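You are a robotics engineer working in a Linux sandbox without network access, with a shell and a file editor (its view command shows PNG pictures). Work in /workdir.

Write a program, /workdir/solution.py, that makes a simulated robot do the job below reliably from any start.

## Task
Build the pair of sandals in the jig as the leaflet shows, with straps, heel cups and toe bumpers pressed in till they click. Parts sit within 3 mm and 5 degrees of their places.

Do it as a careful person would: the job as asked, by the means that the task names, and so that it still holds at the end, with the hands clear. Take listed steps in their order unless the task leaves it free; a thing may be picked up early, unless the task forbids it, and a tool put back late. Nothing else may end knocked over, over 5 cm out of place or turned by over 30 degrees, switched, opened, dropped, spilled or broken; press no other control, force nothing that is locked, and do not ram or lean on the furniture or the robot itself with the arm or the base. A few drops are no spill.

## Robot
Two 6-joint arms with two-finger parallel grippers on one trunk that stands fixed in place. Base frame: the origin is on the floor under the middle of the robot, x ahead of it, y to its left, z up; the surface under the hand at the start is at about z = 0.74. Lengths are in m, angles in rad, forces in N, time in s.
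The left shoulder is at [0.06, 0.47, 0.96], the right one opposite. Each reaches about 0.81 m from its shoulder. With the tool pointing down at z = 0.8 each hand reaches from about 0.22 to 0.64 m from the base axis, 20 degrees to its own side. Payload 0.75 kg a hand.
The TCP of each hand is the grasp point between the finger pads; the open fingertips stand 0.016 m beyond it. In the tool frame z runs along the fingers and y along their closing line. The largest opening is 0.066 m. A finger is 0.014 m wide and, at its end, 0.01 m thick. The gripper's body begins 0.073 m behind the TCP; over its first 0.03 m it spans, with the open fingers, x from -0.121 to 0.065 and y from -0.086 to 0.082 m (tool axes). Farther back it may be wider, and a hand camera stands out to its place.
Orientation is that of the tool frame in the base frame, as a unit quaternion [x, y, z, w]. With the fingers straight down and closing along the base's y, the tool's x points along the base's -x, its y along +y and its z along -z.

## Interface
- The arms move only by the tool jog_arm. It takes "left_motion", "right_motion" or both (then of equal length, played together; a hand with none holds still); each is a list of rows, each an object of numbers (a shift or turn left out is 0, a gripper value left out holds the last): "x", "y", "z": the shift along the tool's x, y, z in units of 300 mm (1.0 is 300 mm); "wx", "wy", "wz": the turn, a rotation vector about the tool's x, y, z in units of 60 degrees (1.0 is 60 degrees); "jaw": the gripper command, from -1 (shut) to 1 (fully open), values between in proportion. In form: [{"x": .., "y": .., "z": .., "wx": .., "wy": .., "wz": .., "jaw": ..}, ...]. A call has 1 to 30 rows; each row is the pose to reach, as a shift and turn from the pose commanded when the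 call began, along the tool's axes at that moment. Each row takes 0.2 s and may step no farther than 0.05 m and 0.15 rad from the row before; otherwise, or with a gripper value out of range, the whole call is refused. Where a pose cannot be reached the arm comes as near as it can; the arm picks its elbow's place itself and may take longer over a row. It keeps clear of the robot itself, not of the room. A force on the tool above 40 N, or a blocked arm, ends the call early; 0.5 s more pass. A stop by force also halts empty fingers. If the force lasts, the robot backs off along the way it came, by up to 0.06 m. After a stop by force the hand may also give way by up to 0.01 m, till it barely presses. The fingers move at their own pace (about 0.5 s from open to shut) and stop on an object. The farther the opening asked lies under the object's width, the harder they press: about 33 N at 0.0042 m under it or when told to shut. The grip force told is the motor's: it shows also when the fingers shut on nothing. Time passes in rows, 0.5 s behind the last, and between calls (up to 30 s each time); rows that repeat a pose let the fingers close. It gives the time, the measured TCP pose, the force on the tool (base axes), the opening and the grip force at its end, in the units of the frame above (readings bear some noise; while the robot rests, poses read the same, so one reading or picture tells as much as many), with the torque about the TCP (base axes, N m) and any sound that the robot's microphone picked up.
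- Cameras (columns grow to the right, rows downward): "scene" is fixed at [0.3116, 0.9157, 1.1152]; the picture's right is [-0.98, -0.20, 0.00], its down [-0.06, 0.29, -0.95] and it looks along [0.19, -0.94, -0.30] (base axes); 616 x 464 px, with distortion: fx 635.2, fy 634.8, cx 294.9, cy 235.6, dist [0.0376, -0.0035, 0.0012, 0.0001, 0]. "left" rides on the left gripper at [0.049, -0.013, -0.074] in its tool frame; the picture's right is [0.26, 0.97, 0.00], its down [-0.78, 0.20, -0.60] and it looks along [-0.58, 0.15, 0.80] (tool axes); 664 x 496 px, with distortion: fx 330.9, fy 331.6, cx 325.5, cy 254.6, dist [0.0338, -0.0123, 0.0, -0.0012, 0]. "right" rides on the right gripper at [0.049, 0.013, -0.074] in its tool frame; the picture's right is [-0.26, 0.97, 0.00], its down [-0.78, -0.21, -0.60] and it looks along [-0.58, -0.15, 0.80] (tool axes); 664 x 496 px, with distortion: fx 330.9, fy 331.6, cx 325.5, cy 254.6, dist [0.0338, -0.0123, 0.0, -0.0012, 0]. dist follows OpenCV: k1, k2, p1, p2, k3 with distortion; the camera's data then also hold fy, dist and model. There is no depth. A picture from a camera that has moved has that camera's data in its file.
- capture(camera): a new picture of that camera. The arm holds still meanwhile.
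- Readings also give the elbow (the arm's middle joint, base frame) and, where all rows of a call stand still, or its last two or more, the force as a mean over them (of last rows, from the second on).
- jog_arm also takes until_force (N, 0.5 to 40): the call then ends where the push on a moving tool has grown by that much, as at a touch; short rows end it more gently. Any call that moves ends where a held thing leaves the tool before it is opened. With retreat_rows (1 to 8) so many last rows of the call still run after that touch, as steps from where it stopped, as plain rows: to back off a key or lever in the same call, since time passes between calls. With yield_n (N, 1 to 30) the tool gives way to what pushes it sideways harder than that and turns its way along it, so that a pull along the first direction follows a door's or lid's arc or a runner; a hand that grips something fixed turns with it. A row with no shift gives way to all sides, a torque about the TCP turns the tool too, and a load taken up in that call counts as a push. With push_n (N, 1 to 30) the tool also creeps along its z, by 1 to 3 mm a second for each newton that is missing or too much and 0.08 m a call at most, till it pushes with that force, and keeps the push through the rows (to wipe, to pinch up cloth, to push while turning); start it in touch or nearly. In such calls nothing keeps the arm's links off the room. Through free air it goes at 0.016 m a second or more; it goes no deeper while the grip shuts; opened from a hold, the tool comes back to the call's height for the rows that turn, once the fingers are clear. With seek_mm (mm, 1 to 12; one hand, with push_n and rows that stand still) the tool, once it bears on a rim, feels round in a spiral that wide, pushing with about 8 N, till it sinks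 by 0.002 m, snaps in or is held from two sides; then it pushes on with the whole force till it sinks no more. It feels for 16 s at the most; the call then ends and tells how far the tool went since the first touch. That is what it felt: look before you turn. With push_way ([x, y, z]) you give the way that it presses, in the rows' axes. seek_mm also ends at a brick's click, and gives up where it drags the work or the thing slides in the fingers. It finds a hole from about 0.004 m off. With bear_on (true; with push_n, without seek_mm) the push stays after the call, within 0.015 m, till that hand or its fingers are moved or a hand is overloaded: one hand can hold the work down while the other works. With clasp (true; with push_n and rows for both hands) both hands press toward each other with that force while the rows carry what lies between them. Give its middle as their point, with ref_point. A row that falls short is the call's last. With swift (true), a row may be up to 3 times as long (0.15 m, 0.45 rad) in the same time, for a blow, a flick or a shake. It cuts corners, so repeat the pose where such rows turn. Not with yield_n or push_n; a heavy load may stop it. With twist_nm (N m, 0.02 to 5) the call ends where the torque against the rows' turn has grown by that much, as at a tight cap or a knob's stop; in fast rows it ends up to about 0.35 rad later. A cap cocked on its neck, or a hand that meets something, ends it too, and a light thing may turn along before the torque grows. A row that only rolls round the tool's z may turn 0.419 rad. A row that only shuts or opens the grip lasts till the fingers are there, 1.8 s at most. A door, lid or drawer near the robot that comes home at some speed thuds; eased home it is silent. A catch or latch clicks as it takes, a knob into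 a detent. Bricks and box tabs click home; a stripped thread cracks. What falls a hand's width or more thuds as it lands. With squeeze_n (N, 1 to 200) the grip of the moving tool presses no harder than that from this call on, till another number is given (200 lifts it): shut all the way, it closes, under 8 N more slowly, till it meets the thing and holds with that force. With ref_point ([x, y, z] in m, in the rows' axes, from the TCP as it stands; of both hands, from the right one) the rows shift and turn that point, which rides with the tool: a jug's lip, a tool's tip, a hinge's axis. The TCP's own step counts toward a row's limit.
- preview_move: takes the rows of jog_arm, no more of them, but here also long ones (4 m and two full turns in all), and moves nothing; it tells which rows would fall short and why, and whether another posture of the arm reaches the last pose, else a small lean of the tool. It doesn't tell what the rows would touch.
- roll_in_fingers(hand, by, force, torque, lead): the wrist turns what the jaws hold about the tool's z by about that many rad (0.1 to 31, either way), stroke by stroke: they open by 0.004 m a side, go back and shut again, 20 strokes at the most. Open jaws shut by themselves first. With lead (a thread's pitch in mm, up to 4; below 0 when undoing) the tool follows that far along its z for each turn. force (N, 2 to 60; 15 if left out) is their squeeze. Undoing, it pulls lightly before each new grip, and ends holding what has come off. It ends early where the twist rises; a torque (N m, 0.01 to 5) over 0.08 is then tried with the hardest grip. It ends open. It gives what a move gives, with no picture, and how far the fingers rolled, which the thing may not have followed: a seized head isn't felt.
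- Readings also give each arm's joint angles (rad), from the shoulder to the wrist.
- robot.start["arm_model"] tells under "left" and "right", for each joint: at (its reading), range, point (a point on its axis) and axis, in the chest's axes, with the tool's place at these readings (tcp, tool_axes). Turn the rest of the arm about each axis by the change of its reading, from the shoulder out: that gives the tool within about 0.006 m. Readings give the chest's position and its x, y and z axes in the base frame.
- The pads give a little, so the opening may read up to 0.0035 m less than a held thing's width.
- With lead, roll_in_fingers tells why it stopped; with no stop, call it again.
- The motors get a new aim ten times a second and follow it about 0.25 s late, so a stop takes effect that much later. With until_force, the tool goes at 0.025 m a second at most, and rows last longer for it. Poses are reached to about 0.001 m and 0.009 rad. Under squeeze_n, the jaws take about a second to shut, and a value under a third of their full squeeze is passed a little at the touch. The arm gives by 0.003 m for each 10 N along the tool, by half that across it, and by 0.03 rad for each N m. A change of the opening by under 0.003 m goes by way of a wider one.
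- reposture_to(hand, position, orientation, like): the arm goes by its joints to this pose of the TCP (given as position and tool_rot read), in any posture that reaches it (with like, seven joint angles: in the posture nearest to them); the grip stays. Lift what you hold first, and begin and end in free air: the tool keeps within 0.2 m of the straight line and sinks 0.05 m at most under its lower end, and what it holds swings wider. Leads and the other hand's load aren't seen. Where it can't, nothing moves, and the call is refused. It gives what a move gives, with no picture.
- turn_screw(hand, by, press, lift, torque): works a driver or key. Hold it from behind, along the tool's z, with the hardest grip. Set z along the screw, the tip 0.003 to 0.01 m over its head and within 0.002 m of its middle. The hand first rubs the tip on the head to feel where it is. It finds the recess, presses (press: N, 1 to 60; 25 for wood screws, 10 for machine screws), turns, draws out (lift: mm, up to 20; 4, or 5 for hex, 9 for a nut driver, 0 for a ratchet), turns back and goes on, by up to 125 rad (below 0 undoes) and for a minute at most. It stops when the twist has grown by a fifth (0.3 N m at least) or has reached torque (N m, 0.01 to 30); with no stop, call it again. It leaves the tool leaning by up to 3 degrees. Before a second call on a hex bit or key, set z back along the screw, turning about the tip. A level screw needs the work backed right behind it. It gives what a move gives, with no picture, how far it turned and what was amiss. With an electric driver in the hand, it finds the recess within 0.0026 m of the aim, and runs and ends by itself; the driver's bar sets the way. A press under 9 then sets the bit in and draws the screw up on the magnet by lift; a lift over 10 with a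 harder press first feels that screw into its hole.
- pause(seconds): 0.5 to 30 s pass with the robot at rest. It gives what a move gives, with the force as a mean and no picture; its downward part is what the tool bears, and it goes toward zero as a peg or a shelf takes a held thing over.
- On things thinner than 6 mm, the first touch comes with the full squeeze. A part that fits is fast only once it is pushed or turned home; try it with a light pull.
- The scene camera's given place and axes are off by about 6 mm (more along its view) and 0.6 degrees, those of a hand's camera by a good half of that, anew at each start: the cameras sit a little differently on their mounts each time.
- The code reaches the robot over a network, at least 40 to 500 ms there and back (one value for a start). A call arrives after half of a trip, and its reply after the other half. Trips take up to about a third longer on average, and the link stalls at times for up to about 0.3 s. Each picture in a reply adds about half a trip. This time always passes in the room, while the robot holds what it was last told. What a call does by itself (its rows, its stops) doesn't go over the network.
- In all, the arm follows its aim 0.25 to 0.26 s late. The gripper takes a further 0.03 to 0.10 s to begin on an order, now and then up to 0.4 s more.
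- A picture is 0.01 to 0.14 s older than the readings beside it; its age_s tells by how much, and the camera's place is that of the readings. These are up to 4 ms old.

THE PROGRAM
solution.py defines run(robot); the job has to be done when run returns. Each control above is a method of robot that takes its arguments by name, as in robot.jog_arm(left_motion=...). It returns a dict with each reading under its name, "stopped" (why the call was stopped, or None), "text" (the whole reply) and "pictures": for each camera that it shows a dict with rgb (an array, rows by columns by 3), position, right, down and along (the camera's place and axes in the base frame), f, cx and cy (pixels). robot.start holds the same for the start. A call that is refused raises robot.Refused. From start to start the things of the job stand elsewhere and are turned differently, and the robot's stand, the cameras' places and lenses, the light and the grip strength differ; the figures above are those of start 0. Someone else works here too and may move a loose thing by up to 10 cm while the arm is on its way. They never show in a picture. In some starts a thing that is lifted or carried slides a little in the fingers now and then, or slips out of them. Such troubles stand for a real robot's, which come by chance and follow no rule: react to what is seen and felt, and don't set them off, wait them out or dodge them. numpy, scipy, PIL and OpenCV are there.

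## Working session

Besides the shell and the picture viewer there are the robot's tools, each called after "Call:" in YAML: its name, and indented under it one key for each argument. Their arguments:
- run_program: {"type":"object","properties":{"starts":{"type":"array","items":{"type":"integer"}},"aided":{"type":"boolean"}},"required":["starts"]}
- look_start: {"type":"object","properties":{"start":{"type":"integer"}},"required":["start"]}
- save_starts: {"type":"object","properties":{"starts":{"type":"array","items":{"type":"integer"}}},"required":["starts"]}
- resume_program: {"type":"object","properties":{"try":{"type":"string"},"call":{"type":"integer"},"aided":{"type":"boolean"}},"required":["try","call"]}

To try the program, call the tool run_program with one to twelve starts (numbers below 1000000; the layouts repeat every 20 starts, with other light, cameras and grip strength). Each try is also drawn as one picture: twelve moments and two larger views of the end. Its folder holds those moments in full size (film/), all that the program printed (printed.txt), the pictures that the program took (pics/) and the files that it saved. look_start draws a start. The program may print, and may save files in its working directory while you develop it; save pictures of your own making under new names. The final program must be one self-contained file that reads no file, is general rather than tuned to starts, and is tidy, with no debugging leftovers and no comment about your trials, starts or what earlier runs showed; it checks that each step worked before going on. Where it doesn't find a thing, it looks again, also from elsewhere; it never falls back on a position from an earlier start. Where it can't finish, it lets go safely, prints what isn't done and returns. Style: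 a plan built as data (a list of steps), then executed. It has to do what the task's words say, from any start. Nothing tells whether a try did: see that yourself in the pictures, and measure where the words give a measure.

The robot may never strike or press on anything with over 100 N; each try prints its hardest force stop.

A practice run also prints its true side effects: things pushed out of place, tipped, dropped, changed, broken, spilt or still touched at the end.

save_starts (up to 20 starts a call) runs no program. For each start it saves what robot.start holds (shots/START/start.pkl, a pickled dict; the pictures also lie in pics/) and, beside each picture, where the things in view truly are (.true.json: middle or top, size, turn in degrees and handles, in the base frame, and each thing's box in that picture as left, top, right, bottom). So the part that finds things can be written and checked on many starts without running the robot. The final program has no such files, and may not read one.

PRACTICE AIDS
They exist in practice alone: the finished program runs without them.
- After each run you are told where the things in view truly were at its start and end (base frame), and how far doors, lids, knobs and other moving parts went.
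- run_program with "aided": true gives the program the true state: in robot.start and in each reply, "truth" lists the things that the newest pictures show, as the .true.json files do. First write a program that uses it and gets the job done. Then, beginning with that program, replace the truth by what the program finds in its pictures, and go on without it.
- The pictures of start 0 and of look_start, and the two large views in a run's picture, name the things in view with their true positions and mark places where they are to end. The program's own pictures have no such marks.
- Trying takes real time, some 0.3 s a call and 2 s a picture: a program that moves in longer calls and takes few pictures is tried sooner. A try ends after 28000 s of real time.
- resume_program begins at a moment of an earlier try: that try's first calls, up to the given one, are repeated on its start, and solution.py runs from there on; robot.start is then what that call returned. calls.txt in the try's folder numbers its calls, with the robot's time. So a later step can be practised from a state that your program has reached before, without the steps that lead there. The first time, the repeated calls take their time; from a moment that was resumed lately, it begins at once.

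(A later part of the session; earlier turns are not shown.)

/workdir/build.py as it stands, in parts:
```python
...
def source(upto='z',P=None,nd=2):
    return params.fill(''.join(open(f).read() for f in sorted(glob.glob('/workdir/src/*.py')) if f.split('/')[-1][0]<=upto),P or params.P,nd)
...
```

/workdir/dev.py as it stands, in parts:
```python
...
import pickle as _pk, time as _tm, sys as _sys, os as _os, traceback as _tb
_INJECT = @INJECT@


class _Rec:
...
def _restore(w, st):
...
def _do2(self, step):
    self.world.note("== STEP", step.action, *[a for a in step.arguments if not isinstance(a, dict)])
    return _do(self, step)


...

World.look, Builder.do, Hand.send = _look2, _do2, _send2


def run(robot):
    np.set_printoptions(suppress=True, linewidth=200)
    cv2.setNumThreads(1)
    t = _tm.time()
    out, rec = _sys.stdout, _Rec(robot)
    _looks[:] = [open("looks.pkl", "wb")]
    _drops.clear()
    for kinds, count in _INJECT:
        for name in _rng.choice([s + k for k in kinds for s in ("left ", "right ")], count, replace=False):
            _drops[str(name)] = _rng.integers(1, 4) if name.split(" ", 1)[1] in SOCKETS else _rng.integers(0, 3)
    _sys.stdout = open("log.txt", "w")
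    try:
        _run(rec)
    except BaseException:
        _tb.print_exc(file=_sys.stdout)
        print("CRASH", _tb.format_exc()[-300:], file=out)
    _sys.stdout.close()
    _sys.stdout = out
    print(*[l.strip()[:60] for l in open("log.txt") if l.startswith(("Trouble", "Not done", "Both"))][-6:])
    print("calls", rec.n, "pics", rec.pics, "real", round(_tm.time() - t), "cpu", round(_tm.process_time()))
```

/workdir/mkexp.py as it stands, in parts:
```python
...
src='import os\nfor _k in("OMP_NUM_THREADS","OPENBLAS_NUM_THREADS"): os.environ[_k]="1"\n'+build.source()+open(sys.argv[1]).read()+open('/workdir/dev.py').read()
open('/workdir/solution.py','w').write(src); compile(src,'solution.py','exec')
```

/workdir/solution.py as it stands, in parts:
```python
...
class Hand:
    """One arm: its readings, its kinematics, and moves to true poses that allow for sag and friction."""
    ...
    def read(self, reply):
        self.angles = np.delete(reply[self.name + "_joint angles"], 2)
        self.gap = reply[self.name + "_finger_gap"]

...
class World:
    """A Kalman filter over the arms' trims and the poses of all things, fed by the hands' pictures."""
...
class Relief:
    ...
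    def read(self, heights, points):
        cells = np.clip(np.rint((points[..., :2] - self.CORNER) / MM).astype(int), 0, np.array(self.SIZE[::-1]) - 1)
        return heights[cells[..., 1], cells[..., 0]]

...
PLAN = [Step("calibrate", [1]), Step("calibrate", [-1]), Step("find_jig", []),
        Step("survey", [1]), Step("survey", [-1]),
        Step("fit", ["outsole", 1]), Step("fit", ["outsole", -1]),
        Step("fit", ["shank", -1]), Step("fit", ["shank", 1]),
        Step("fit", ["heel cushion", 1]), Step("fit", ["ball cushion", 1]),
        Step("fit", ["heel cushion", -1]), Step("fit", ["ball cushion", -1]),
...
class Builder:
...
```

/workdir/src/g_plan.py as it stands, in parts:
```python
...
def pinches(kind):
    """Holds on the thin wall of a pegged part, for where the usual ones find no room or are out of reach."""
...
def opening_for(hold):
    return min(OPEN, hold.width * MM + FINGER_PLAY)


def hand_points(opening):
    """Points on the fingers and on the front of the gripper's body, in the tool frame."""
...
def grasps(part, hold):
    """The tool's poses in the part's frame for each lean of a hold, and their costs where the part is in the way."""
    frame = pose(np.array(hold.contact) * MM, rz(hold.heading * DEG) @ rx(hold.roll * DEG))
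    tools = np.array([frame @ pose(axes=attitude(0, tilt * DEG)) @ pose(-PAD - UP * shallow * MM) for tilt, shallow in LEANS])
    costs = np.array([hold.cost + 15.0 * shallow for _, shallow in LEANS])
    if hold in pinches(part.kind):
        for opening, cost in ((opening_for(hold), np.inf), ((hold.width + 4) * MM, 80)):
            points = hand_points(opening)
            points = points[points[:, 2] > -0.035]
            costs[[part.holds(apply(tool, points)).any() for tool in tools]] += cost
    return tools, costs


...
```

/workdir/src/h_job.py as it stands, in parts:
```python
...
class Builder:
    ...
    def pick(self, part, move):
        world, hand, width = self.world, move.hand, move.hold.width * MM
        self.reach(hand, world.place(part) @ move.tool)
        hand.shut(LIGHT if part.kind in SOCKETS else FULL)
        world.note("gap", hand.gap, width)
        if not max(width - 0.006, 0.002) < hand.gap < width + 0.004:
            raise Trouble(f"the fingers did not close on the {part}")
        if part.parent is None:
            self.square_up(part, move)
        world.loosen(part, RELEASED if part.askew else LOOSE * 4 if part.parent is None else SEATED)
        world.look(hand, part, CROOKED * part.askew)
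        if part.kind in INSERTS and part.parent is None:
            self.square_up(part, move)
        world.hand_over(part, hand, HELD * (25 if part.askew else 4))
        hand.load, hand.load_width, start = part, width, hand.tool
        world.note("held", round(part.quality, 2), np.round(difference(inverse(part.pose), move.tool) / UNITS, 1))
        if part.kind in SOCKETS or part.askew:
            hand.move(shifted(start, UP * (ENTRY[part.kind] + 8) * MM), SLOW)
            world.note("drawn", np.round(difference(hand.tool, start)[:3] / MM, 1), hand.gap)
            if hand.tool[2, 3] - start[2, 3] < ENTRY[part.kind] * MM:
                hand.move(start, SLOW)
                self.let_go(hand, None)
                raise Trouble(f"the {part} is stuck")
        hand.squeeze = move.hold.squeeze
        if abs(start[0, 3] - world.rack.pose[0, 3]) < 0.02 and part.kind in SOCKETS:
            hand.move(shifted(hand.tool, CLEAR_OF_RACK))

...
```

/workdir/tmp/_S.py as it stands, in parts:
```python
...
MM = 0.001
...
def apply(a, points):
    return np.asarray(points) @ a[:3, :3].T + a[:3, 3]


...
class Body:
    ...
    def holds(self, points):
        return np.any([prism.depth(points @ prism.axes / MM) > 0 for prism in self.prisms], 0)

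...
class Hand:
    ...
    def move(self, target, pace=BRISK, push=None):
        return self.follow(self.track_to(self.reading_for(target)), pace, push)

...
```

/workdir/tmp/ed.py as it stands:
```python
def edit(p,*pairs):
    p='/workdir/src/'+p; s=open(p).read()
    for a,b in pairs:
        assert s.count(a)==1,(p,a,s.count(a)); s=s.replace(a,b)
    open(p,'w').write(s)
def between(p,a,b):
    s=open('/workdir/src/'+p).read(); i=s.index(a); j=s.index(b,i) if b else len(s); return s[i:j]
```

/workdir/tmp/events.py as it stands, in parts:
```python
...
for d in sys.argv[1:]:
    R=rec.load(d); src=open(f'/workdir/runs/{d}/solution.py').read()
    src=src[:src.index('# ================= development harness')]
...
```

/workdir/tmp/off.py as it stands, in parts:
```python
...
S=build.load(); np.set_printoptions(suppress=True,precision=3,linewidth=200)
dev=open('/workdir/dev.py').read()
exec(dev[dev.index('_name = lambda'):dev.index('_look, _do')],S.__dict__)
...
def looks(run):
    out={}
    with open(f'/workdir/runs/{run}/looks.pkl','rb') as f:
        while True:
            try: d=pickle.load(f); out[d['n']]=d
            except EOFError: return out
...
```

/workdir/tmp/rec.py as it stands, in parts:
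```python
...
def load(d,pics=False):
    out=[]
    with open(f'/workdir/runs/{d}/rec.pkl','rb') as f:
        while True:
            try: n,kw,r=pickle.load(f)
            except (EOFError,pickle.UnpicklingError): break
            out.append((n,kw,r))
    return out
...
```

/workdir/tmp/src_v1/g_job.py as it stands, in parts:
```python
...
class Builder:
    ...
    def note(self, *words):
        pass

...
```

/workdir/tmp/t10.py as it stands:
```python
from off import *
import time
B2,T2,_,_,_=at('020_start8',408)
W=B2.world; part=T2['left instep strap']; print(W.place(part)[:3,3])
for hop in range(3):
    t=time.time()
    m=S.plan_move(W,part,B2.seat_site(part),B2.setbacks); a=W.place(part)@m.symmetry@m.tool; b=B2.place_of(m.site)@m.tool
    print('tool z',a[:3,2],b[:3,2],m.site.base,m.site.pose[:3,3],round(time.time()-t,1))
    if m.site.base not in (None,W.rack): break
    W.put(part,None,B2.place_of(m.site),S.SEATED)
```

```bash
cd /workdir/tmp && cat > e1.py <<'E'
from ed import *
edit('g_plan.py',
('''        for opening, cost in ((opening_for(hold), np.inf), ((hold.width + 4) * MM, 80)):
            points = hand_points(opening)
            points = points[points[:, 2] > -0.035]
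            costs[[part.holds(apply(tool, points)).any() for tool in tools]] += cost
''','''        for opening, cost in ((opening_for(hold), 60), (hold.width * MM, 6)):
            points = hand_points(opening)
            costs += [cost * part.holds(apply(tool, points[points[:, 2] > -0.035])).sum() for tool in tools]
'''))
edit('h_job.py',
('''        if not max(width - 0.006, 0.002) < hand.gap < width + 0.004:
''','''        if not max(width - 0.006, 0.002) < hand.gap < width + (0.012 if move.hold in pinches(part.kind) else 0.004):
'''))
E
python e1.py; export OMP_NUM_THREADS=1 MALLOC_TRIM_THRESHOLD_=2000000000 MALLOC_MMAP_THRESHOLD_=2000000000; python t10.py; python t6.py 0 2>&1 | cut -c1-170 | tail -22
```

```text
[0.689 0.077 0.749]
plan left instep strap left [ 0. -0. 44.  8.  0. 90.] (-47, 3) cost 873 start 80 end 20 site 3 26
tool z [ 0.647 -0.21  -0.733] [ 0.341 -0.591 -0.731] None [0.427 0.178 0.748] 14.2
plan left instep strap left [ 0  0 14 48  0  0] (52, 0) cost 64 start 43 end 22 site 0 1
tool z [-0.533 -0.308 -0.788] [ 0.789 -0.008 -0.614] left footbed [-0.013  0.     0.012] 0.2
plan left outsole left [-26.   0.   8.  54.   0.   0.] (10, 0) cost 1 start 0 end 1 site 0 1 tilts 10 10 0.1s jig 0
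plan right outsole right [-26.   0.   8.  54.   0.   0.] (10, 0) cost 1 start 1 end 1 site 0 1 tilts 10 10 0.1s jig 0
plan right shank right [ 0  0 12 10  0  0] (10, 0) cost 7 start 7 end 1 site 0 1 tilts 10 10 0.8s right outsole 0
plan left shank left [ 0  0 12 10  0  0] (10, 0) cost 1 start 0 end 1 site 0 1 tilts 10 10 0.9s left outsole 0
plan left heel cushion left [ 0  0 14 22  0  0] (10, 0) cost 0 start 0 end 0 site 0 1 tilts 10 10 2.9s left outsole 0
plan left ball cushion left [ 0  0 14 22  0  0] (22, 0) cost 14 start 7 end 7 site 0 1 tilts 22 22 0.8s left outsole 0
plan right heel cushion right [ 0  0 14 22  0  0] (10, 0) cost 0 start 0 end 0 site 0 1 tilts 10 10 2.8s right outsole 0
plan right ball cushion right [ 0  0 14 22  0  0] (10, 0) cost 5 start 5 end 1 site 0 1 tilts 10 10 0.5s right outsole 0
plan right footbed right [-26.   0.   8.  54.   0.   0.] (10, 0) cost 1 start 0 end 1 site 0 1 tilts 10 10 0.1s right outsole 0
plan left footbed left [-26.   0.   8.  54.   0.   0.] (10, 0) cost 1 start 0 end 1 site 0 1 tilts 10 10 0.1s left outsole 0
plan right heel cup right [ 8.  0. 22. 46.  0.  0.] (40, 0) cost 31 start 16 end 16 site 0 1 tilts 40 40 0.9s right footbed 0
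plan left heel cup right [12.  2. 19. 43. 24.  0.] (58, 0) cost 173 start 76 end 24 site 0 1 tilts 58 58 0.9s left footbed 0
plan right toe bumper right [-6.  0. 10. 44.  0.  0.] (19, 0) cost 10 start 5 end 5 site 0 1 tilts 19 19 0.4s right footbed 0
plan left toe bumper left [-6.  0. 10. 44.  0.  0.] (43, 0) cost 34 start 17 end 17 site 0 1 tilts 43 43 0.3s left footbed 0
plan left toe strap left [ 0  0  9 60  0  0] (34, 0) cost 30 start 18 end 13 site 0 1 tilts 34 34 0.1s left footbed 0
plan left middle strap left [ 0  0 10 60  0  0] (16, 0) cost 12 start 9 end 4 site 0 1 tilts 16 16 0.1s left footbed 0
plan left instep strap left [ 0  0 14 48  0  0] (25, 0) cost 16 start 8 end 8 site 0 1 tilts 25 25 0.1s left footbed 0
plan right toe strap right [ 0  0  9 60  0  0] (22, 0) cost 18 start 12 end 7 site 0 1 tilts 22 22 0.1s right footbed 0
plan right middle strap right [ 0  0 10 60  0  0] (10, 0) cost 6 start 6 end 1 site 0 1 tilts 10 10 0.1s right footbed 0
plan right instep strap right [ 0  0 14 48  0  0] (10, 0) cost 1 start 1 end 1 site 0 1 tilts 10 10 0.1s right footbed 0
```

```bash
cd /workdir && cat mk.py && python - <<'E'
s=open('dev.py').read()
s=s.replace('_rng.integers(1, 4) if name','_rng.integers(1, 5) if name')
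s=s.replace('_INJECT = @INJECT@\n','_INJECT = @INJECT@\n_RESUME = @RESUME@\n')
s=s.replace('''World.look, Builder.do, Hand.send = _look2, _do2, _send2
''','''def _init2(self, robot):
    _init(self, robot)
    if _RESUME:
        import base64, zlib
        first, st = _pk.loads(zlib.decompress(base64.b64decode(_RESUME)))
        _restore(self.world, st)
        del PLAN[:first]


_init = Builder.__init__
World.look, Builder.do, Hand.send, Builder.__init__ = _look2, _do2, _send2, _init2
''')
open('dev.py','w').write(s)
E
cat > mk.py <<'E'
import sys,build,pickle,base64,zlib,re
src=build.source()
if sys.argv[1:]==['final']: src=''.join(l for l in src.splitlines(True) if 'world.note(' not in l and not l.rstrip().endswith('# note'))
else:
    inject,resume='[]','None'
    if sys.argv[1:2]==['resume']:
        run,n=sys.argv[2],int(sys.argv[3]); f=open(f'/workdir/runs/{run}/looks.pkl','rb')
        while True:
            d=pickle.load(f)
            if d['n']>=n: break
        steps=[int(m.group(1)) for m in re.finditer(r'^\[(\d+)\] == STEP',open(f'/workdir/runs/{run}/log.txt').read(),re.M)]
        first=sum(k<d['n'] for k in steps)-1
        resume=repr(base64.b64encode(zlib.compress(pickle.dumps((first,d['before'])))).decode())
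        print('resume at call',d['n']-1,'step',first); inject=(sys.argv[4:] or ['[]'])[0]
    elif sys.argv[1:]: inject=sys.argv[1]
    src+=open('/workdir/dev.py').read().replace('@INJECT@',inject).replace('@RESUME@',resume)
open('/workdir/solution.py','w').write(src); compile(src,'solution.py','exec'); print(len(src.splitlines()),'lines')
E
python mk.py '[(["toe strap","middle strap","instep strap"],2),(["heel cup","toe bumper"],1),(["shank","ball cushion","heel cushion"],1),(["outsole","footbed"],1)]'
```

```text
import build,sys,re
src=build.source()
if 'final' in sys.argv: src=''.join(l for l in src.splitlines(True) if not re.search(r'world\.note\(|# note$',l.rstrip()))
else: src='import os\nfor _k in("OMP_NUM_THREADS","OPENBLAS_NUM_THREADS"): os.environ[_k]="1"\n'+src+open('/workdir/dev.py').read().replace('@INJECT@',sys.argv[1] if len(sys.argv)>1 else '[]')
open('/workdir/solution.py','w').write(src); compile(src,'solution.py','exec'); print(len(src.split('\n')),'lines')
1929 lines
```

Call:
run_program:
  starts: [0,1,2,3,4,5,6,7,8,9,10,11]
  aided: true

```text
start 0: the program ran to its end; ended at 1445 s after 470 calls; force stops 0; side effects: none; picture: runs/021_start0/film.png
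truly, at the start (base frame, m): left outsole middle [0.487, 0.14, 0.746], turned -4.0 degrees; left footbed middle [0.445, 0.25, 0.746], turned -10.0 degrees; heel cushion middle [0.517, 0.38, 0.75], turned 15.0 degrees; ball cushion middle [0.579, 0.366, 0.75], turned 7.0 degrees; shank middle [0.464, 0.372, 0.747], turned -29.0 degrees; right outsole middle [0.482, -0.233, 0.746], turned -4.0 degrees; right footbed middle [0.48, -0.358, 0.746], turned 10.0 degrees; heel cushion middle [0.343, -0.425, 0.75], turned 29.0 degrees; ball cushion middle [0.455, -0.483, 0.75], turned 1.0 degrees; shank middle [0.467, -0.441, 0.747], turned 24.0 degrees; heel cup middle [0.64, -0.007, 0.77], turned 0.0 degrees; toe bumper middle [0.64, 0.076, 0.762], turned 0.0 degrees; instep strap middle [0.64, 0.159, 0.777], turned 0.0 degrees; middle strap middle [0.64, 0.242, 0.772], turned 0.0 degrees; toe strap middle [0.64, 0.325, 0.768], turned 0.0 degrees; heel cup middle [0.64, -0.093, 0.77], turned 0.0 degrees
truly, at the end (base frame, m): left outsole middle [0.464, 0.01, 0.751], turned 0.0 degrees; left footbed middle [0.464, 0.01, 0.763], turned 0.0 degrees; heel cushion middle [0.399, 0.012, 0.76], turned 23.0 degrees; ball cushion middle [0.5, 0.011, 0.76], turned 1.0 degrees; right outsole middle [0.464, -0.11, 0.751], turned 0.0 degrees; right footbed middle [0.464, -0.111, 0.763], turned 0.0 degrees; heel cushion middle [0.4, -0.113, 0.76], turned 23.0 degrees; ball cushion middle [0.5, -0.111, 0.76], turned -1.0 degrees; heel cup middle [0.704, -0.119, 0.75], turned 168.0 degrees; toe bumper middle [0.64, 0.076, 0.762], turned 0.0 degrees; instep strap middle [0.64, 0.159, 0.777], turned 0.0 degrees; middle strap middle [0.64, 0.242, 0.772], turned 0.0 degrees; toe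 strap middle [0.64, 0.325, 0.768], turned 0.0 degrees; heel cup middle [0.378, -0.112, 0.777], turned 0.0 degrees; toe bumper middle [0.64, -0.176, 0.762], turned 0.0 degrees; instep strap middle [0.64, -0.259, 0.777], turned 0.0 degrees
Trouble: no hand can take the left heel cup where it lies. Trouble: no hand can take the left heel cup where it lies. Trouble: no hand can take the left heel cup where it lies. Trouble: no hand can take the left heel cup where it lies. Trouble: no hand can take the left heel cup where it lies. Not done: left heel cup, left toe bumper, right toe bumper, 
calls 470 pics 146 real 2059 cpu 760

start 1: the program ran to its end; ended at 1140 s after 526 calls; force stops 0; side effects: none; picture: runs/021_start1/film.png
truly, at the start (base frame, m): left outsole middle [0.469, 0.135, 0.746], turned 1.0 degrees; left footbed middle [0.428, 0.257, 0.746], turned 8.0 degrees; heel cushion middle [0.356, 0.366, 0.75], turned 2.0 degrees; ball cushion middle [0.415, 0.388, 0.75], turned 22.0 degrees; shank middle [0.585, 0.354, 0.747], turned -19.0 degrees; right outsole middle [0.451, -0.249, 0.746], turned 2.0 degrees; right footbed middle [0.438, -0.359, 0.746], turned 10.0 degrees; heel cushion middle [0.386, -0.485, 0.75], turned -12.0 degrees; ball cushion middle [0.437, -0.47, 0.75], turned 3.0 degrees; shank middle [0.557, -0.475, 0.747], turned 11.0 degrees; heel cup middle [0.64, -0.007, 0.77], turned 0.0 degrees; toe bumper middle [0.64, 0.076, 0.762], turned 0.0 degrees; instep strap middle [0.64, 0.159, 0.777], turned 0.0 degrees; middle strap middle [0.64, 0.242, 0.772], turned 0.0 degrees; toe strap middle [0.64, 0.325, 0.768], turned 0.0 degrees; heel cup middle [0.64, -0.093, 0.77], turned 0.0 degrees
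truly, at the end (base frame, m): left outsole middle [0.464, 0.01, 0.751], turned 0.0 degrees; left footbed middle [0.464, 0.01, 0.763], turned 0.0 degrees; heel cushion middle [0.399, 0.012, 0.76], turned 1.0 degrees; ball cushion middle [0.5, 0.01, 0.76], turned 1.0 degrees; right outsole middle [0.464, -0.111, 0.751], turned 0.0 degrees; right footbed middle [0.464, -0.111, 0.763], turned 0.0 degrees; heel cushion middle [0.4, -0.113, 0.76], turned -22.0 degrees; ball cushion middle [0.501, -0.11, 0.76], turned 0.0 degrees; heel cup middle [0.378, 0.012, 0.777], turned -1.0 degrees; toe bumper middle [0.551, 0.006, 0.769], turned 0.0 degrees; instep strap middle [0.451, 0.013, 0.784], turned 1.0 degrees; middle strap middle [0.483, 0.012, 0.779], turned 0.0 degrees; toe strap middle [0.515, 0.009, 0.774], turned 0.0 degrees; heel cup middle [0.378, -0.112, 0.777], turned 0.0 degrees; toe bumper middle [0.551, -0.106, 0.769], turned 0.0 degrees; instep strap middle [0.451, -0.113, 0.784], turned 180.0 degrees
Trouble: the left ball cushion slipped from the fingers. Trouble: the right footbed slipped from the fingers. Trouble: the left toe bumper slipped from the fingers. Trouble: the right toe strap slipped from the fingers. Trouble: the right instep strap slipped from the fingers. Both sandals are built.
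calls 526 pics 146 real 1299 cpu 142

start 2: the program ran to its end; ended at 1011 s after 482 calls; force stops 0; side effects: none; picture: runs/021_start2/film.png
truly, at the start (base frame, m): left outsole middle [0.439, 0.132, 0.746], turned -3.0 degrees; left footbed middle [0.439, 0.242, 0.746], turned 9.0 degrees; heel cushion middle [0.36, 0.371, 0.75], turned 4.0 degrees; ball cushion middle [0.477, 0.375, 0.75], turned -14.0 degrees; shank middle [0.573, 0.323, 0.747], turned 23.0 degrees; right outsole middle [0.46, -0.241, 0.746], turned -2.0 degrees; right footbed middle [0.455, -0.344, 0.746], turned -2.0 degrees; heel cushion middle [0.427, -0.468, 0.75], turned -11.0 degrees; ball cushion middle [0.479, -0.49, 0.75], turned 9.0 degrees; shank middle [0.562, -0.458, 0.747], turned -6.0 degrees; heel cup middle [0.64, -0.007, 0.77], turned 0.0 degrees; toe bumper middle [0.64, 0.076, 0.762], turned 0.0 degrees; instep strap middle [0.64, 0.159, 0.777], turned 0.0 degrees; middle strap middle [0.64, 0.242, 0.772], turned 0.0 degrees; toe strap middle [0.64, 0.325, 0.768], turned 0.0 degrees; heel cup middle [0.64, -0.093, 0.77], turned 0.0 degrees
truly, at the end (base frame, m): left outsole middle [0.464, 0.01, 0.751], turned 0.0 degrees; left footbed middle [0.464, 0.01, 0.763], turned 1.0 degrees; heel cushion middle [0.4, 0.012, 0.76], turned 17.0 degrees; ball cushion middle [0.501, 0.01, 0.76], turned -179.0 degrees; right outsole middle [0.464, -0.11, 0.751], turned 0.0 degrees; right footbed middle [0.464, -0.111, 0.763], turned 0.0 degrees; heel cushion middle [0.4, -0.113, 0.76], turned -23.0 degrees; ball cushion middle [0.5, -0.111, 0.76], turned 0.0 degrees; heel cup middle [0.378, 0.011, 0.777], turned 0.0 degrees; toe bumper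 middle [0.551, 0.006, 0.769], turned 1.0 degrees; instep strap middle [0.451, 0.012, 0.784], turned 1.0 degrees; middle strap middle [0.483, 0.012, 0.779], turned 0.0 degrees; toe strap middle [0.515, 0.009, 0.774], turned 0.0 degrees; heel cup middle [0.378, -0.112, 0.777], turned 0.0 degrees; toe bumper middle [0.551, -0.106, 0.769], turned 0.0 degrees; instep strap middle [0.451, -0.113, 0.784], turned 0.0 degrees
Trouble: the left ball cushion slipped from the fingers. Trouble: the left footbed slipped from the fingers. Trouble: the right heel cup slipped from the fingers. Trouble: the right toe strap slipped from the fingers. Trouble: the right instep strap slipped from the fingers. Both sandals are built.
calls 482 pics 137 real 1146 cpu 130

start 3: the program ran to its end; ended at 1002 s after 492 calls; force stops 0; side effects: none; picture: runs/021_start3/film.png
truly, at the start (base frame, m): left outsole middle [0.492, 0.15, 0.746], turned -1.0 degrees; left footbed middle [0.443, 0.256, 0.746], turned 0.0 degrees; heel cushion middle [0.406, 0.362, 0.75], turned 16.0 degrees; ball cushion middle [0.451, 0.355, 0.75], turned 1.0 degrees; shank middle [0.5, 0.391, 0.747], turned 6.0 degrees; right outsole middle [0.437, -0.227, 0.746], turned 0.0 degrees; right footbed middle [0.434, -0.37, 0.746], turned -3.0 degrees; heel cushion middle [0.37, -0.441, 0.75], turned -4.0 degrees; ball cushion middle [0.415, -0.487, 0.75], turned 11.0 degrees; shank middle [0.529, -0.485, 0.747], turned -4.0 degrees; heel cup middle [0.64, -0.007, 0.77], turned 0.0 degrees; toe bumper middle [0.64, 0.076, 0.762], turned 0.0 degrees; instep strap middle [0.64, 0.159, 0.777], turned 0.0 degrees; middle strap middle [0.64, 0.242, 0.772], turned 0.0 degrees; toe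 strap middle [0.64, 0.325, 0.768], turned 0.0 degrees; heel cup middle [0.64, -0.093, 0.77], turned 0.0 degrees
truly, at the end (base frame, m): left outsole middle [0.464, 0.011, 0.751], turned 0.0 degrees; left footbed middle [0.464, 0.011, 0.763], turned 0.0 degrees; heel cushion middle [0.399, 0.013, 0.76], turned 23.0 degrees; ball cushion middle [0.5, 0.011, 0.76], turned 0.0 degrees; right outsole middle [0.464, -0.11, 0.751], turned 0.0 degrees; right footbed middle [0.464, -0.111, 0.763], turned 0.0 degrees; heel cushion middle [0.399, -0.112, 0.76], turned 0.0 degrees; ball cushion middle [0.5, -0.111, 0.76], turned 0.0 degrees; heel cup middle [0.378, 0.012, 0.777], turned 0.0 degrees; toe bumper middle [0.551, 0.006, 0.769], turned 0.0 degrees; instep strap middle [0.451, 0.013, 0.784], turned 0.0 degrees; middle strap middle [0.483, 0.012, 0.779], turned 0.0 degrees; toe strap middle [0.515, 0.009, 0.774], turned 180.0 degrees; heel cup middle [0.378, -0.112, 0.777], turned 0.0 degrees; toe bumper middle [0.551, -0.106, 0.769], turned 0.0 degrees; instep strap middle [0.451, -0.113, 0.784], turned 0.0 degrees
Trouble: the left outsole slipped from the fingers. Trouble: the left heel cushion slipped from the fingers. Trouble: the left toe strap slipped from the fingers. Trouble: the left instep strap slipped from the fingers. Both sandals are built.
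calls 492 pics 136 real 1195 cpu 128

start 4: the program ran to its end; ended at 1358 s after 619 calls; force stops 0; side effects: none; picture: runs/021_start4/film.png
truly, at the start (base frame, m): left outsole middle [0.489, 0.149, 0.746], turned 4.0 degrees; left footbed middle [0.496, 0.268, 0.746], turned -5.0 degrees; heel cushion middle [0.356, 0.262, 0.75], turned -23.0 degrees; ball cushion middle [0.459, 0.361, 0.75], turned -21.0 degrees; shank middle [0.559, 0.366, 0.747], turned -14.0 degrees; right outsole middle [0.507, -0.221, 0.746], turned 0.0 degrees; right footbed middle [0.437, -0.356, 0.746], turned -12.0 degrees; heel cushion middle [0.438, -0.493, 0.75], turned 9.0 degrees; ball cushion middle [0.579, -0.432, 0.75], turned 9.0 degrees; shank middle [0.534, -0.471, 0.747], turned 2.0 degrees; heel cup middle [0.64, -0.007, 0.77], turned 0.0 degrees; toe bumper middle [0.64, 0.076, 0.762], turned 0.0 degrees; instep strap middle [0.64, 0.159, 0.777], turned 0.0 degrees; middle strap middle [0.64, 0.242, 0.772], turned 0.0 degrees; toe strap middle [0.64, 0.325, 0.768], turned 0.0 degrees; heel cup middle [0.64, -0.093, 0.77], turned 0.0 degrees
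truly, at the end (base frame, m): left outsole middle [0.464, 0.01, 0.751], turned 1.0 degrees; left footbed middle [0.464, 0.01, 0.763], turned 1.0 degrees; heel cushion middle [0.4, 0.012, 0.76], turned -22.0 degrees; ball cushion middle [0.501, 0.01, 0.76], turned 1.0 degrees; right outsole middle [0.464, -0.111, 0.751], turned 0.0 degrees; right footbed middle [0.464, -0.111, 0.763], turned 0.0 degrees; heel cushion middle [0.4, -0.113, 0.76], turned 0.0 degrees; ball cushion middle [0.5, -0.111, 0.76], turned -1.0 degrees; heel cup middle [0.378, 0.011, 0.777], turned 1.0 degrees; toe bumper middle [0.551, 0.006, 0.769], turned 1.0 degrees; instep strap middle [0.451, 0.012, 0.784], turned 1.0 degrees; middle strap middle [0.483, 0.012, 0.779], turned 1.0 degrees; toe strap middle [0.515, 0.009, 0.774], turned 0.0 degrees; heel cup middle [0.378, -0.112, 0.777], turned 0.0 degrees; toe bumper middle [0.551, -0.106, 0.769], turned -1.0 degrees; instep strap middle [0.451, -0.113, 0.784], turned 0.0 degrees
Trouble: the left heel cushion slipped from the fingers. Trouble: the right footbed slipped from the fingers. Trouble: the right toe bumper slipped from the fingers. Trouble: the left instep strap slipped from the fingers. Trouble: the right instep strap slipped from the fingers. Both sandals are built.
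calls 619 pics 175 real 1549 cpu 198

start 5: the program ran to its end; ended at 1124 s after 468 calls; force stops 0; side effects: none; picture: runs/021_start5/film.png
truly, at the start (base frame, m): left outsole middle [0.505, 0.134, 0.746], turned 5.0 degrees; left footbed middle [0.428, 0.262, 0.746], turned -4.0 degrees; heel cushion middle [0.47, 0.394, 0.75], turned 30.0 degrees; ball cushion middle [0.459, 0.344, 0.75], turned 7.0 degrees; shank middle [0.573, 0.373, 0.747], turned -25.0 degrees; right outsole middle [0.475, -0.237, 0.746], turned 7.0 degrees; right footbed middle [0.449, -0.364, 0.746], turned -1.0 degrees; heel cushion middle [0.44, -0.492, 0.75], turned -12.0 degrees; ball cushion middle [0.431, -0.434, 0.75], turned -28.0 degrees; shank middle [0.553, -0.467, 0.747], turned 14.0 degrees; heel cup middle [0.64, -0.007, 0.77], turned 0.0 degrees; toe bumper middle [0.64, 0.076, 0.762], turned 0.0 degrees; instep strap middle [0.64, 0.159, 0.777], turned 0.0 degrees; middle strap middle [0.64, 0.242, 0.772], turned 0.0 degrees; toe strap middle [0.64, 0.325, 0.768], turned 0.0 degrees; heel cup middle [0.64, -0.093, 0.77], turned 0.0 degrees
truly, at the end (base frame, m): left outsole middle [0.464, 0.01, 0.751], turned 0.0 degrees; left footbed middle [0.464, 0.01, 0.763], turned 1.0 degrees; heel cushion middle [0.4, 0.012, 0.76], turned 38.0 degrees; ball cushion middle [0.501, 0.01, 0.76], turned 1.0 degrees; right outsole middle [0.464, -0.11, 0.751], turned 0.0 degrees; right footbed middle [0.464, -0.111, 0.763], turned 0.0 degrees; heel cushion middle [0.4, -0.113, 0.76], turned -22.0 degrees; ball cushion middle [0.5, -0.11, 0.76], turned -1.0 degrees; heel cup middle [0.378, 0.012, 0.777], turned -1.0 degrees; toe bumper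 middle [0.551, 0.006, 0.769], turned 0.0 degrees; instep strap middle [0.451, 0.013, 0.784], turned 1.0 degrees; middle strap middle [0.483, 0.012, 0.779], turned 0.0 degrees; toe strap middle [0.515, 0.009, 0.774], turned 1.0 degrees; heel cup middle [0.378, -0.112, 0.777], turned -1.0 degrees; toe bumper middle [0.551, -0.106, 0.769], turned 0.0 degrees; instep strap middle [0.451, -0.113, 0.784], turned 0.0 degrees
Trouble: the left ball cushion slipped from the fingers. Trouble: the left footbed slipped from the fingers. Trouble: the right toe bumper slipped from the fingers. Trouble: the right middle strap slipped from the fingers. Both sandals are built.
calls 468 pics 129 real 1174 cpu 123

start 6: the program ran to its end; ended at 1281 s after 595 calls; force stops 0; side effects: none; picture: runs/021_start6/film.png
truly, at the start (base frame, m): left outsole middle [0.429, 0.13, 0.746], turned -1.0 degrees; left footbed middle [0.458, 0.257, 0.746], turned -10.0 degrees; heel cushion middle [0.354, 0.383, 0.75], turned -20.0 degrees; ball cushion middle [0.424, 0.341, 0.75], turned -4.0 degrees; shank middle [0.483, 0.336, 0.747], turned -10.0 degrees; right outsole middle [0.458, -0.247, 0.746], turned 6.0 degrees; right footbed middle [0.459, -0.367, 0.746], turned 1.0 degrees; heel cushion middle [0.378, -0.457, 0.75], turned 15.0 degrees; ball cushion middle [0.441, -0.483, 0.75], turned -20.0 degrees; shank middle [0.463, -0.435, 0.747], turned -7.0 degrees; heel cup middle [0.64, -0.007, 0.77], turned 0.0 degrees; toe bumper middle [0.64, 0.076, 0.762], turned 0.0 degrees; instep strap middle [0.64, 0.159, 0.777], turned 0.0 degrees; middle strap middle [0.64, 0.242, 0.772], turned 0.0 degrees; toe strap middle [0.64, 0.325, 0.768], turned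 0.0 degrees; heel cup middle [0.64, -0.093, 0.77], turned 0.0 degrees
truly, at the end (base frame, m): left outsole middle [0.465, 0.01, 0.751], turned 0.0 degrees; left footbed middle [0.465, 0.01, 0.763], turned 0.0 degrees; heel cushion middle [0.4, 0.012, 0.76], turned -7.0 degrees; ball cushion middle [0.5, 0.011, 0.76], turned 1.0 degrees; right outsole middle [0.464, -0.11, 0.751], turned 0.0 degrees; right footbed middle [0.464, -0.111, 0.763], turned 0.0 degrees; heel cushion middle [0.4, -0.112, 0.76], turned 19.0 degrees; ball cushion middle [0.5, -0.11, 0.76], turned 0.0 degrees; heel cup middle [0.378, 0.012, 0.777], turned 0.0 degrees; toe bumper middle [0.551, 0.006, 0.769], turned 0.0 degrees; instep strap middle [0.451, 0.012, 0.784], turned -180.0 degrees; middle strap middle [0.483, 0.012, 0.779], turned 1.0 degrees; toe strap middle [0.515, 0.009, 0.774], turned 1.0 degrees; heel cup middle [0.378, -0.112, 0.777], turned 0.0 degrees; toe bumper middle [0.551, -0.106, 0.769], turned -1.0 degrees; instep strap middle [0.451, -0.113, 0.784], turned -1.0 degrees
Trouble: the left heel cup slipped from the fingers. Trouble: the right toe bumper slipped from the fingers. Trouble: the left middle strap slipped from the fingers. Trouble: the left instep strap slipped from the fingers. Trouble: the right middle strap slipped from the fingers. Both sandals are built.
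calls 595 pics 163 real 1436 cpu 161

start 7: the program ran to its end; ended at 1387 s after 589 calls; force stops 0; side effects: none; picture: runs/021_start7/film.png
truly, at the start (base frame, m): left outsole middle [0.469, 0.154, 0.746], turned 2.0 degrees; left footbed middle [0.444, 0.272, 0.746], turned -2.0 degrees; heel cushion middle [0.38, 0.354, 0.75], turned 39.0 degrees; ball cushion middle [0.452, 0.356, 0.75], turned -20.0 degrees; shank middle [0.558, 0.369, 0.747], turned -18.0 degrees; right outsole middle [0.5, -0.239, 0.746], turned 8.0 degrees; right footbed middle [0.426, -0.35, 0.746], turned 3.0 degrees; heel cushion middle [0.365, -0.44, 0.75], turned 24.0 degrees; ball cushion middle [0.501, -0.48, 0.75], turned -36.0 degrees; shank middle [0.589, -0.435, 0.747], turned 23.0 degrees; heel cup middle [0.64, -0.007, 0.77], turned 0.0 degrees; toe bumper middle [0.64, 0.076, 0.762], turned 0.0 degrees; instep strap middle [0.64, 0.159, 0.777], turned 0.0 degrees; middle strap middle [0.64, 0.242, 0.772], turned 0.0 degrees; toe strap middle [0.64, 0.325, 0.768], turned 0.0 degrees; heel cup middle [0.64, -0.093, 0.77], turned 0.0 degrees
truly, at the end (base frame, m): left outsole middle [0.464, 0.01, 0.751], turned 0.0 degrees; left footbed middle [0.464, 0.011, 0.763], turned 0.0 degrees; heel cushion middle [0.4, 0.013, 0.76], turned 41.0 degrees; ball cushion middle [0.501, 0.01, 0.76], turned -180.0 degrees; right outsole middle [0.465, -0.11, 0.751], turned -1.0 degrees; right footbed middle [0.465, -0.11, 0.763], turned -1.0 degrees; heel cushion middle [0.4, -0.112, 0.76], turned 16.0 degrees; ball cushion middle [0.501, -0.11, 0.76], turned -1.0 degrees; heel cup middle [0.378, 0.012, 0.777], turned -1.0 degrees; toe bumper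 middle [0.551, 0.006, 0.769], turned 0.0 degrees; instep strap middle [0.451, 0.013, 0.784], turned 1.0 degrees; middle strap middle [0.483, 0.012, 0.779], turned 0.0 degrees; toe strap middle [0.515, 0.009, 0.774], turned 0.0 degrees; heel cup middle [0.378, -0.111, 0.777], turned -1.0 degrees; toe bumper middle [0.551, -0.106, 0.769], turned 0.0 degrees; instep strap middle [0.451, -0.112, 0.784], turned -1.0 degrees
Trouble: the left footbed slipped from the fingers. Trouble: the left toe bumper slipped from the fingers. Trouble: the left instep strap slipped from the fingers. Trouble: the right middle strap slipped from the fingers. Trouble: the fingers did not close on the right middle strap Both sandals are built.
calls 589 pics 158 real 1526 cpu 196

start 8: the program ran to its end; ended at 1530 s after 668 calls; force stops 0; side effects: none; picture: runs/021_start8/film.png
truly, at the start (base frame, m): left outsole middle [0.478, 0.139, 0.746], turned 5.0 degrees; left footbed middle [0.453, 0.261, 0.746], turned -9.0 degrees; heel cushion middle [0.342, 0.339, 0.75], turned -11.0 degrees; ball cushion middle [0.443, 0.379, 0.75], turned 19.0 degrees; shank middle [0.531, 0.371, 0.747], turned -14.0 degrees; right outsole middle [0.442, -0.24, 0.746], turned 10.0 degrees; right footbed middle [0.437, -0.37, 0.746], turned -2.0 degrees; heel cushion middle [0.469, -0.489, 0.75], turned 3.0 degrees; ball cushion middle [0.412, -0.483, 0.75], turned -3.0 degrees; shank middle [0.592, -0.449, 0.747], turned -16.0 degrees; heel cup middle [0.64, -0.007, 0.77], turned 0.0 degrees; toe bumper middle [0.64, 0.076, 0.762], turned 0.0 degrees; instep strap middle [0.64, 0.159, 0.777], turned 0.0 degrees; middle strap middle [0.64, 0.242, 0.772], turned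 0.0 degrees; toe strap middle [0.64, 0.325, 0.768], turned 0.0 degrees; heel cup middle [0.64, -0.093, 0.77], turned 0.0 degrees
truly, at the end (base frame, m): left outsole middle [0.464, 0.01, 0.751], turned 0.0 degrees; left footbed middle [0.464, 0.01, 0.763], turned 0.0 degrees; heel cushion middle [0.4, 0.012, 0.76], turned -22.0 degrees; ball cushion middle [0.501, 0.01, 0.76], turned 1.0 degrees; right outsole middle [0.464, -0.11, 0.751], turned 0.0 degrees; right footbed middle [0.464, -0.11, 0.763], turned 0.0 degrees; heel cushion middle [0.399, -0.112, 0.76], turned 0.0 degrees; ball cushion middle [0.5, -0.11, 0.76], turned 0.0 degrees; heel cup middle [0.378, 0.012, 0.777], turned -1.0 degrees; toe bumper middle [0.551, 0.006, 0.769], turned 0.0 degrees; instep strap middle [0.451, 0.013, 0.784], turned 0.0 degrees; middle strap middle [0.483, 0.012, 0.779], turned 0.0 degrees; toe strap middle [0.514, 0.009, 0.774], turned 0.0 degrees; heel cup middle [0.378, -0.111, 0.777], turned 0.0 degrees; instep strap middle [0.451, -0.112, 0.784], turned -180.0 degrees; middle strap middle [0.483, -0.111, 0.779], turned 0.0 degrees
Trouble: the right shank slipped from the fingers. Trouble: the right heel cup slipped from the fingers. Trouble: the left toe bumper does not go into the left footb Trouble: the left toe strap slipped from the fingers. Trouble: the right instep strap slipped from the fingers. Both sandals are built.
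calls 668 pics 184 real 1760 cpu 176

start 9: the program ran to its end; ended at 1043 s after 386 calls; force stops 0; side effects: sd bed right on the floor; picture: runs/021_start9/film.png
truly, at the start (base frame, m): left outsole middle [0.46, 0.138, 0.746], turned 0.0 degrees; left footbed middle [0.492, 0.268, 0.746], turned -4.0 degrees; heel cushion middle [0.427, 0.387, 0.75], turned -26.0 degrees; ball cushion middle [0.352, 0.229, 0.75], turned 10.0 degrees; shank middle [0.488, 0.346, 0.747], turned -21.0 degrees; right outsole middle [0.461, -0.247, 0.746], turned 6.0 degrees; right footbed middle [0.436, -0.361, 0.746], turned 0.0 degrees; heel cushion middle [0.371, -0.467, 0.75], turned -35.0 degrees; ball cushion middle [0.434, -0.45, 0.75], turned 21.0 degrees; shank middle [0.574, -0.432, 0.747], turned -14.0 degrees; heel cup middle [0.64, -0.007, 0.77], turned 0.0 degrees; toe bumper middle [0.64, 0.076, 0.762], turned 0.0 degrees; instep strap middle [0.64, 0.159, 0.777], turned 0.0 degrees; middle strap middle [0.64, 0.242, 0.772], turned 0.0 degrees; toe strap middle [0.64, 0.325, 0.768], turned 0.0 degrees; heel cup middle [0.64, -0.093, 0.77], turned 0.0 degrees
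truly, at the end (base frame, m): left outsole middle [0.464, 0.01, 0.751], turned 0.0 degrees; left footbed middle [0.464, 0.012, 0.763], turned 0.0 degrees; ball cushion middle [0.501, 0.011, 0.76], turned 0.0 degrees; right outsole middle [0.465, -0.11, 0.751], turned -1.0 degrees; ball cushion middle [0.501, -0.111, 0.76], turned -1.0 degrees; shank middle [0.449, -0.112, 0.757], turned -1.0 degrees; heel cup middle [0.64, -0.007, 0.77], turned 0.0 degrees; toe bumper middle [0.64, 0.076, 0.762], turned 0.0 degrees; instep strap middle [0.64, 0.159, 0.777], turned 0.0 degrees; middle strap middle [0.64, 0.242, 0.772], turned 0.0 degrees; toe strap middle [0.64, 0.325, 0.768], turned 0.0 degrees; heel cup middle [0.339, -0.201, 0.751], turned 82.0 degrees; toe bumper middle [0.64, -0.176, 0.762], turned 0.0 degrees; instep strap middle [0.64, -0.259, 0.777], turned 0.0 degrees; middle strap middle [0.64, -0.342, 0.772], turned 0.0 degrees; toe strap middle [0.64, -0.425, 0.768], turned 0.0 degrees
Trouble: the fingers did not close on the right heel cup. Trouble: the right hand did not get to the right heel cup. Trouble: the fingers did not close on the right heel cup. Trouble: the right heel cup slipped from the fingers. Trouble: the right heel cup slipped from the fingers. Not done: left heel cup, right heel cup, left toe bumper, ri
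calls 386 pics 113 real 1523 cpu 415

start 10: the program ran to its end; ended at 1295 s after 604 calls; force stops 0; side effects: none; picture: runs/021_start10/film.png
truly, at the start (base frame, m): left outsole middle [0.511, 0.129, 0.746], turned 3.0 degrees; left footbed middle [0.48, 0.259, 0.746], turned 7.0 degrees; heel cushion middle [0.455, 0.357, 0.75], turned 4.0 degrees; ball cushion middle [0.501, 0.388, 0.75], turned -25.0 degrees; shank middle [0.585, 0.375, 0.747], turned 18.0 degrees; right outsole middle [0.433, -0.226, 0.746], turned -4.0 degrees; right footbed middle [0.451, -0.369, 0.746], turned 2.0 degrees; heel cushion middle [0.431, -0.47, 0.75], turned 5.0 degrees; ball cushion middle [0.539, -0.479, 0.75], turned 11.0 degrees; shank middle [0.482, -0.48, 0.747], turned 29.0 degrees; heel cup middle [0.64, -0.007, 0.77], turned 0.0 degrees; toe bumper middle [0.64, 0.076, 0.762], turned 0.0 degrees; instep strap middle [0.64, 0.159, 0.777], turned 0.0 degrees; middle strap middle [0.64, 0.242, 0.772], turned 0.0 degrees; toe strap middle [0.64, 0.325, 0.768], turned 0.0 degrees; heel cup middle [0.64, -0.093, 0.77], turned 0.0 degrees
truly, at the end (base frame, m): left outsole middle [0.464, 0.01, 0.751], turned 0.0 degrees; left footbed middle [0.464, 0.011, 0.763], turned 0.0 degrees; heel cushion middle [0.4, 0.013, 0.76], turned 9.0 degrees; ball cushion middle [0.501, 0.01, 0.76], turned 1.0 degrees; right outsole middle [0.464, -0.11, 0.751], turned 0.0 degrees; right footbed middle [0.464, -0.111, 0.763], turned 0.0 degrees; heel cushion middle [0.399, -0.113, 0.76], turned 3.0 degrees; ball cushion middle [0.5, -0.111, 0.76], turned -1.0 degrees; heel cup middle [0.378, 0.012, 0.777], turned 0.0 degrees; toe bumper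 middle [0.551, 0.006, 0.769], turned 0.0 degrees; instep strap middle [0.451, 0.013, 0.784], turned 0.0 degrees; middle strap middle [0.483, 0.012, 0.779], turned 0.0 degrees; toe strap middle [0.515, 0.009, 0.774], turned 0.0 degrees; heel cup middle [0.378, -0.112, 0.777], turned -1.0 degrees; toe bumper middle [0.551, -0.106, 0.769], turned 0.0 degrees; instep strap middle [0.451, -0.113, 0.784], turned -1.0 degrees
Trouble: the left ball cushion slipped from the fingers. Trouble: the left footbed slipped from the fingers. Trouble: the left toe bumper slipped from the fingers. Trouble: the left instep strap slipped from the fingers. Trouble: the right instep strap slipped from the fingers. Both sandals are built.
calls 604 pics 173 real 1436 cpu 188

start 11: the program ran to its end; ended at 1275 s after 581 calls; force stops 0; side effects: none; picture: runs/021_start11/film.png
truly, at the start (base frame, m): left outsole middle [0.423, 0.144, 0.746], turned -1.0 degrees; left footbed middle [0.442, 0.237, 0.746], turned -1.0 degrees; heel cushion middle [0.482, 0.393, 0.75], turned 12.0 degrees; ball cushion middle [0.439, 0.303, 0.75], turned 10.0 degrees; shank middle [0.544, 0.31, 0.747], turned 19.0 degrees; right outsole middle [0.502, -0.23, 0.746], turned 8.0 degrees; right footbed middle [0.444, -0.375, 0.746], turned -1.0 degrees; heel cushion middle [0.403, -0.483, 0.75], turned -21.0 degrees; ball cushion middle [0.498, -0.488, 0.75], turned 6.0 degrees; shank middle [0.59, -0.364, 0.747], turned -34.0 degrees; heel cup middle [0.64, -0.007, 0.77], turned 0.0 degrees; toe bumper middle [0.64, 0.076, 0.762], turned 0.0 degrees; instep strap middle [0.64, 0.159, 0.777], turned 0.0 degrees; middle strap middle [0.64, 0.242, 0.772], turned 0.0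 degrees; toe strap middle [0.64, 0.325, 0.768], turned 0.0 degrees; heel cup middle [0.64, -0.093, 0.77], turned 0.0 degrees
truly, at the end (base frame, m): left outsole middle [0.464, 0.01, 0.751], turned 0.0 degrees; left footbed middle [0.464, 0.011, 0.763], turned 0.0 degrees; heel cushion middle [0.399, 0.013, 0.76], turned 9.0 degrees; ball cushion middle [0.5, 0.01, 0.76], turned 1.0 degrees; right outsole middle [0.464, -0.111, 0.751], turned 0.0 degrees; right footbed middle [0.464, -0.111, 0.763], turned 0.0 degrees; heel cushion middle [0.399, -0.113, 0.76], turned -81.0 degrees; ball cushion middle [0.5, -0.111, 0.76], turned -1.0 degrees; heel cup middle [0.378, 0.012, 0.777], turned 0.0 degrees; toe bumper middle [0.551, 0.006, 0.769], turned 0.0 degrees; instep strap middle [0.451, 0.013, 0.784], turned 1.0 degrees; middle strap middle [0.483, 0.012, 0.779], turned 0.0 degrees; toe strap middle [0.515, 0.009, 0.774], turned 0.0 degrees; heel cup middle [0.378, -0.112, 0.777], turned 0.0 degrees; toe bumper middle [0.551, -0.106, 0.769], turned 0.0 degrees; instep strap middle [0.451, -0.113, 0.784], turned -1.0 degrees
Trouble: the left outsole slipped from the fingers. Trouble: the right heel cushion slipped from the fingers. Trouble: the right heel cup slipped from the fingers. Trouble: the left middle strap slipped from the fingers. Trouble: the right instep strap slipped from the fingers. Both sandals are built.
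calls 581 pics 159 real 1475 cpu 172
```

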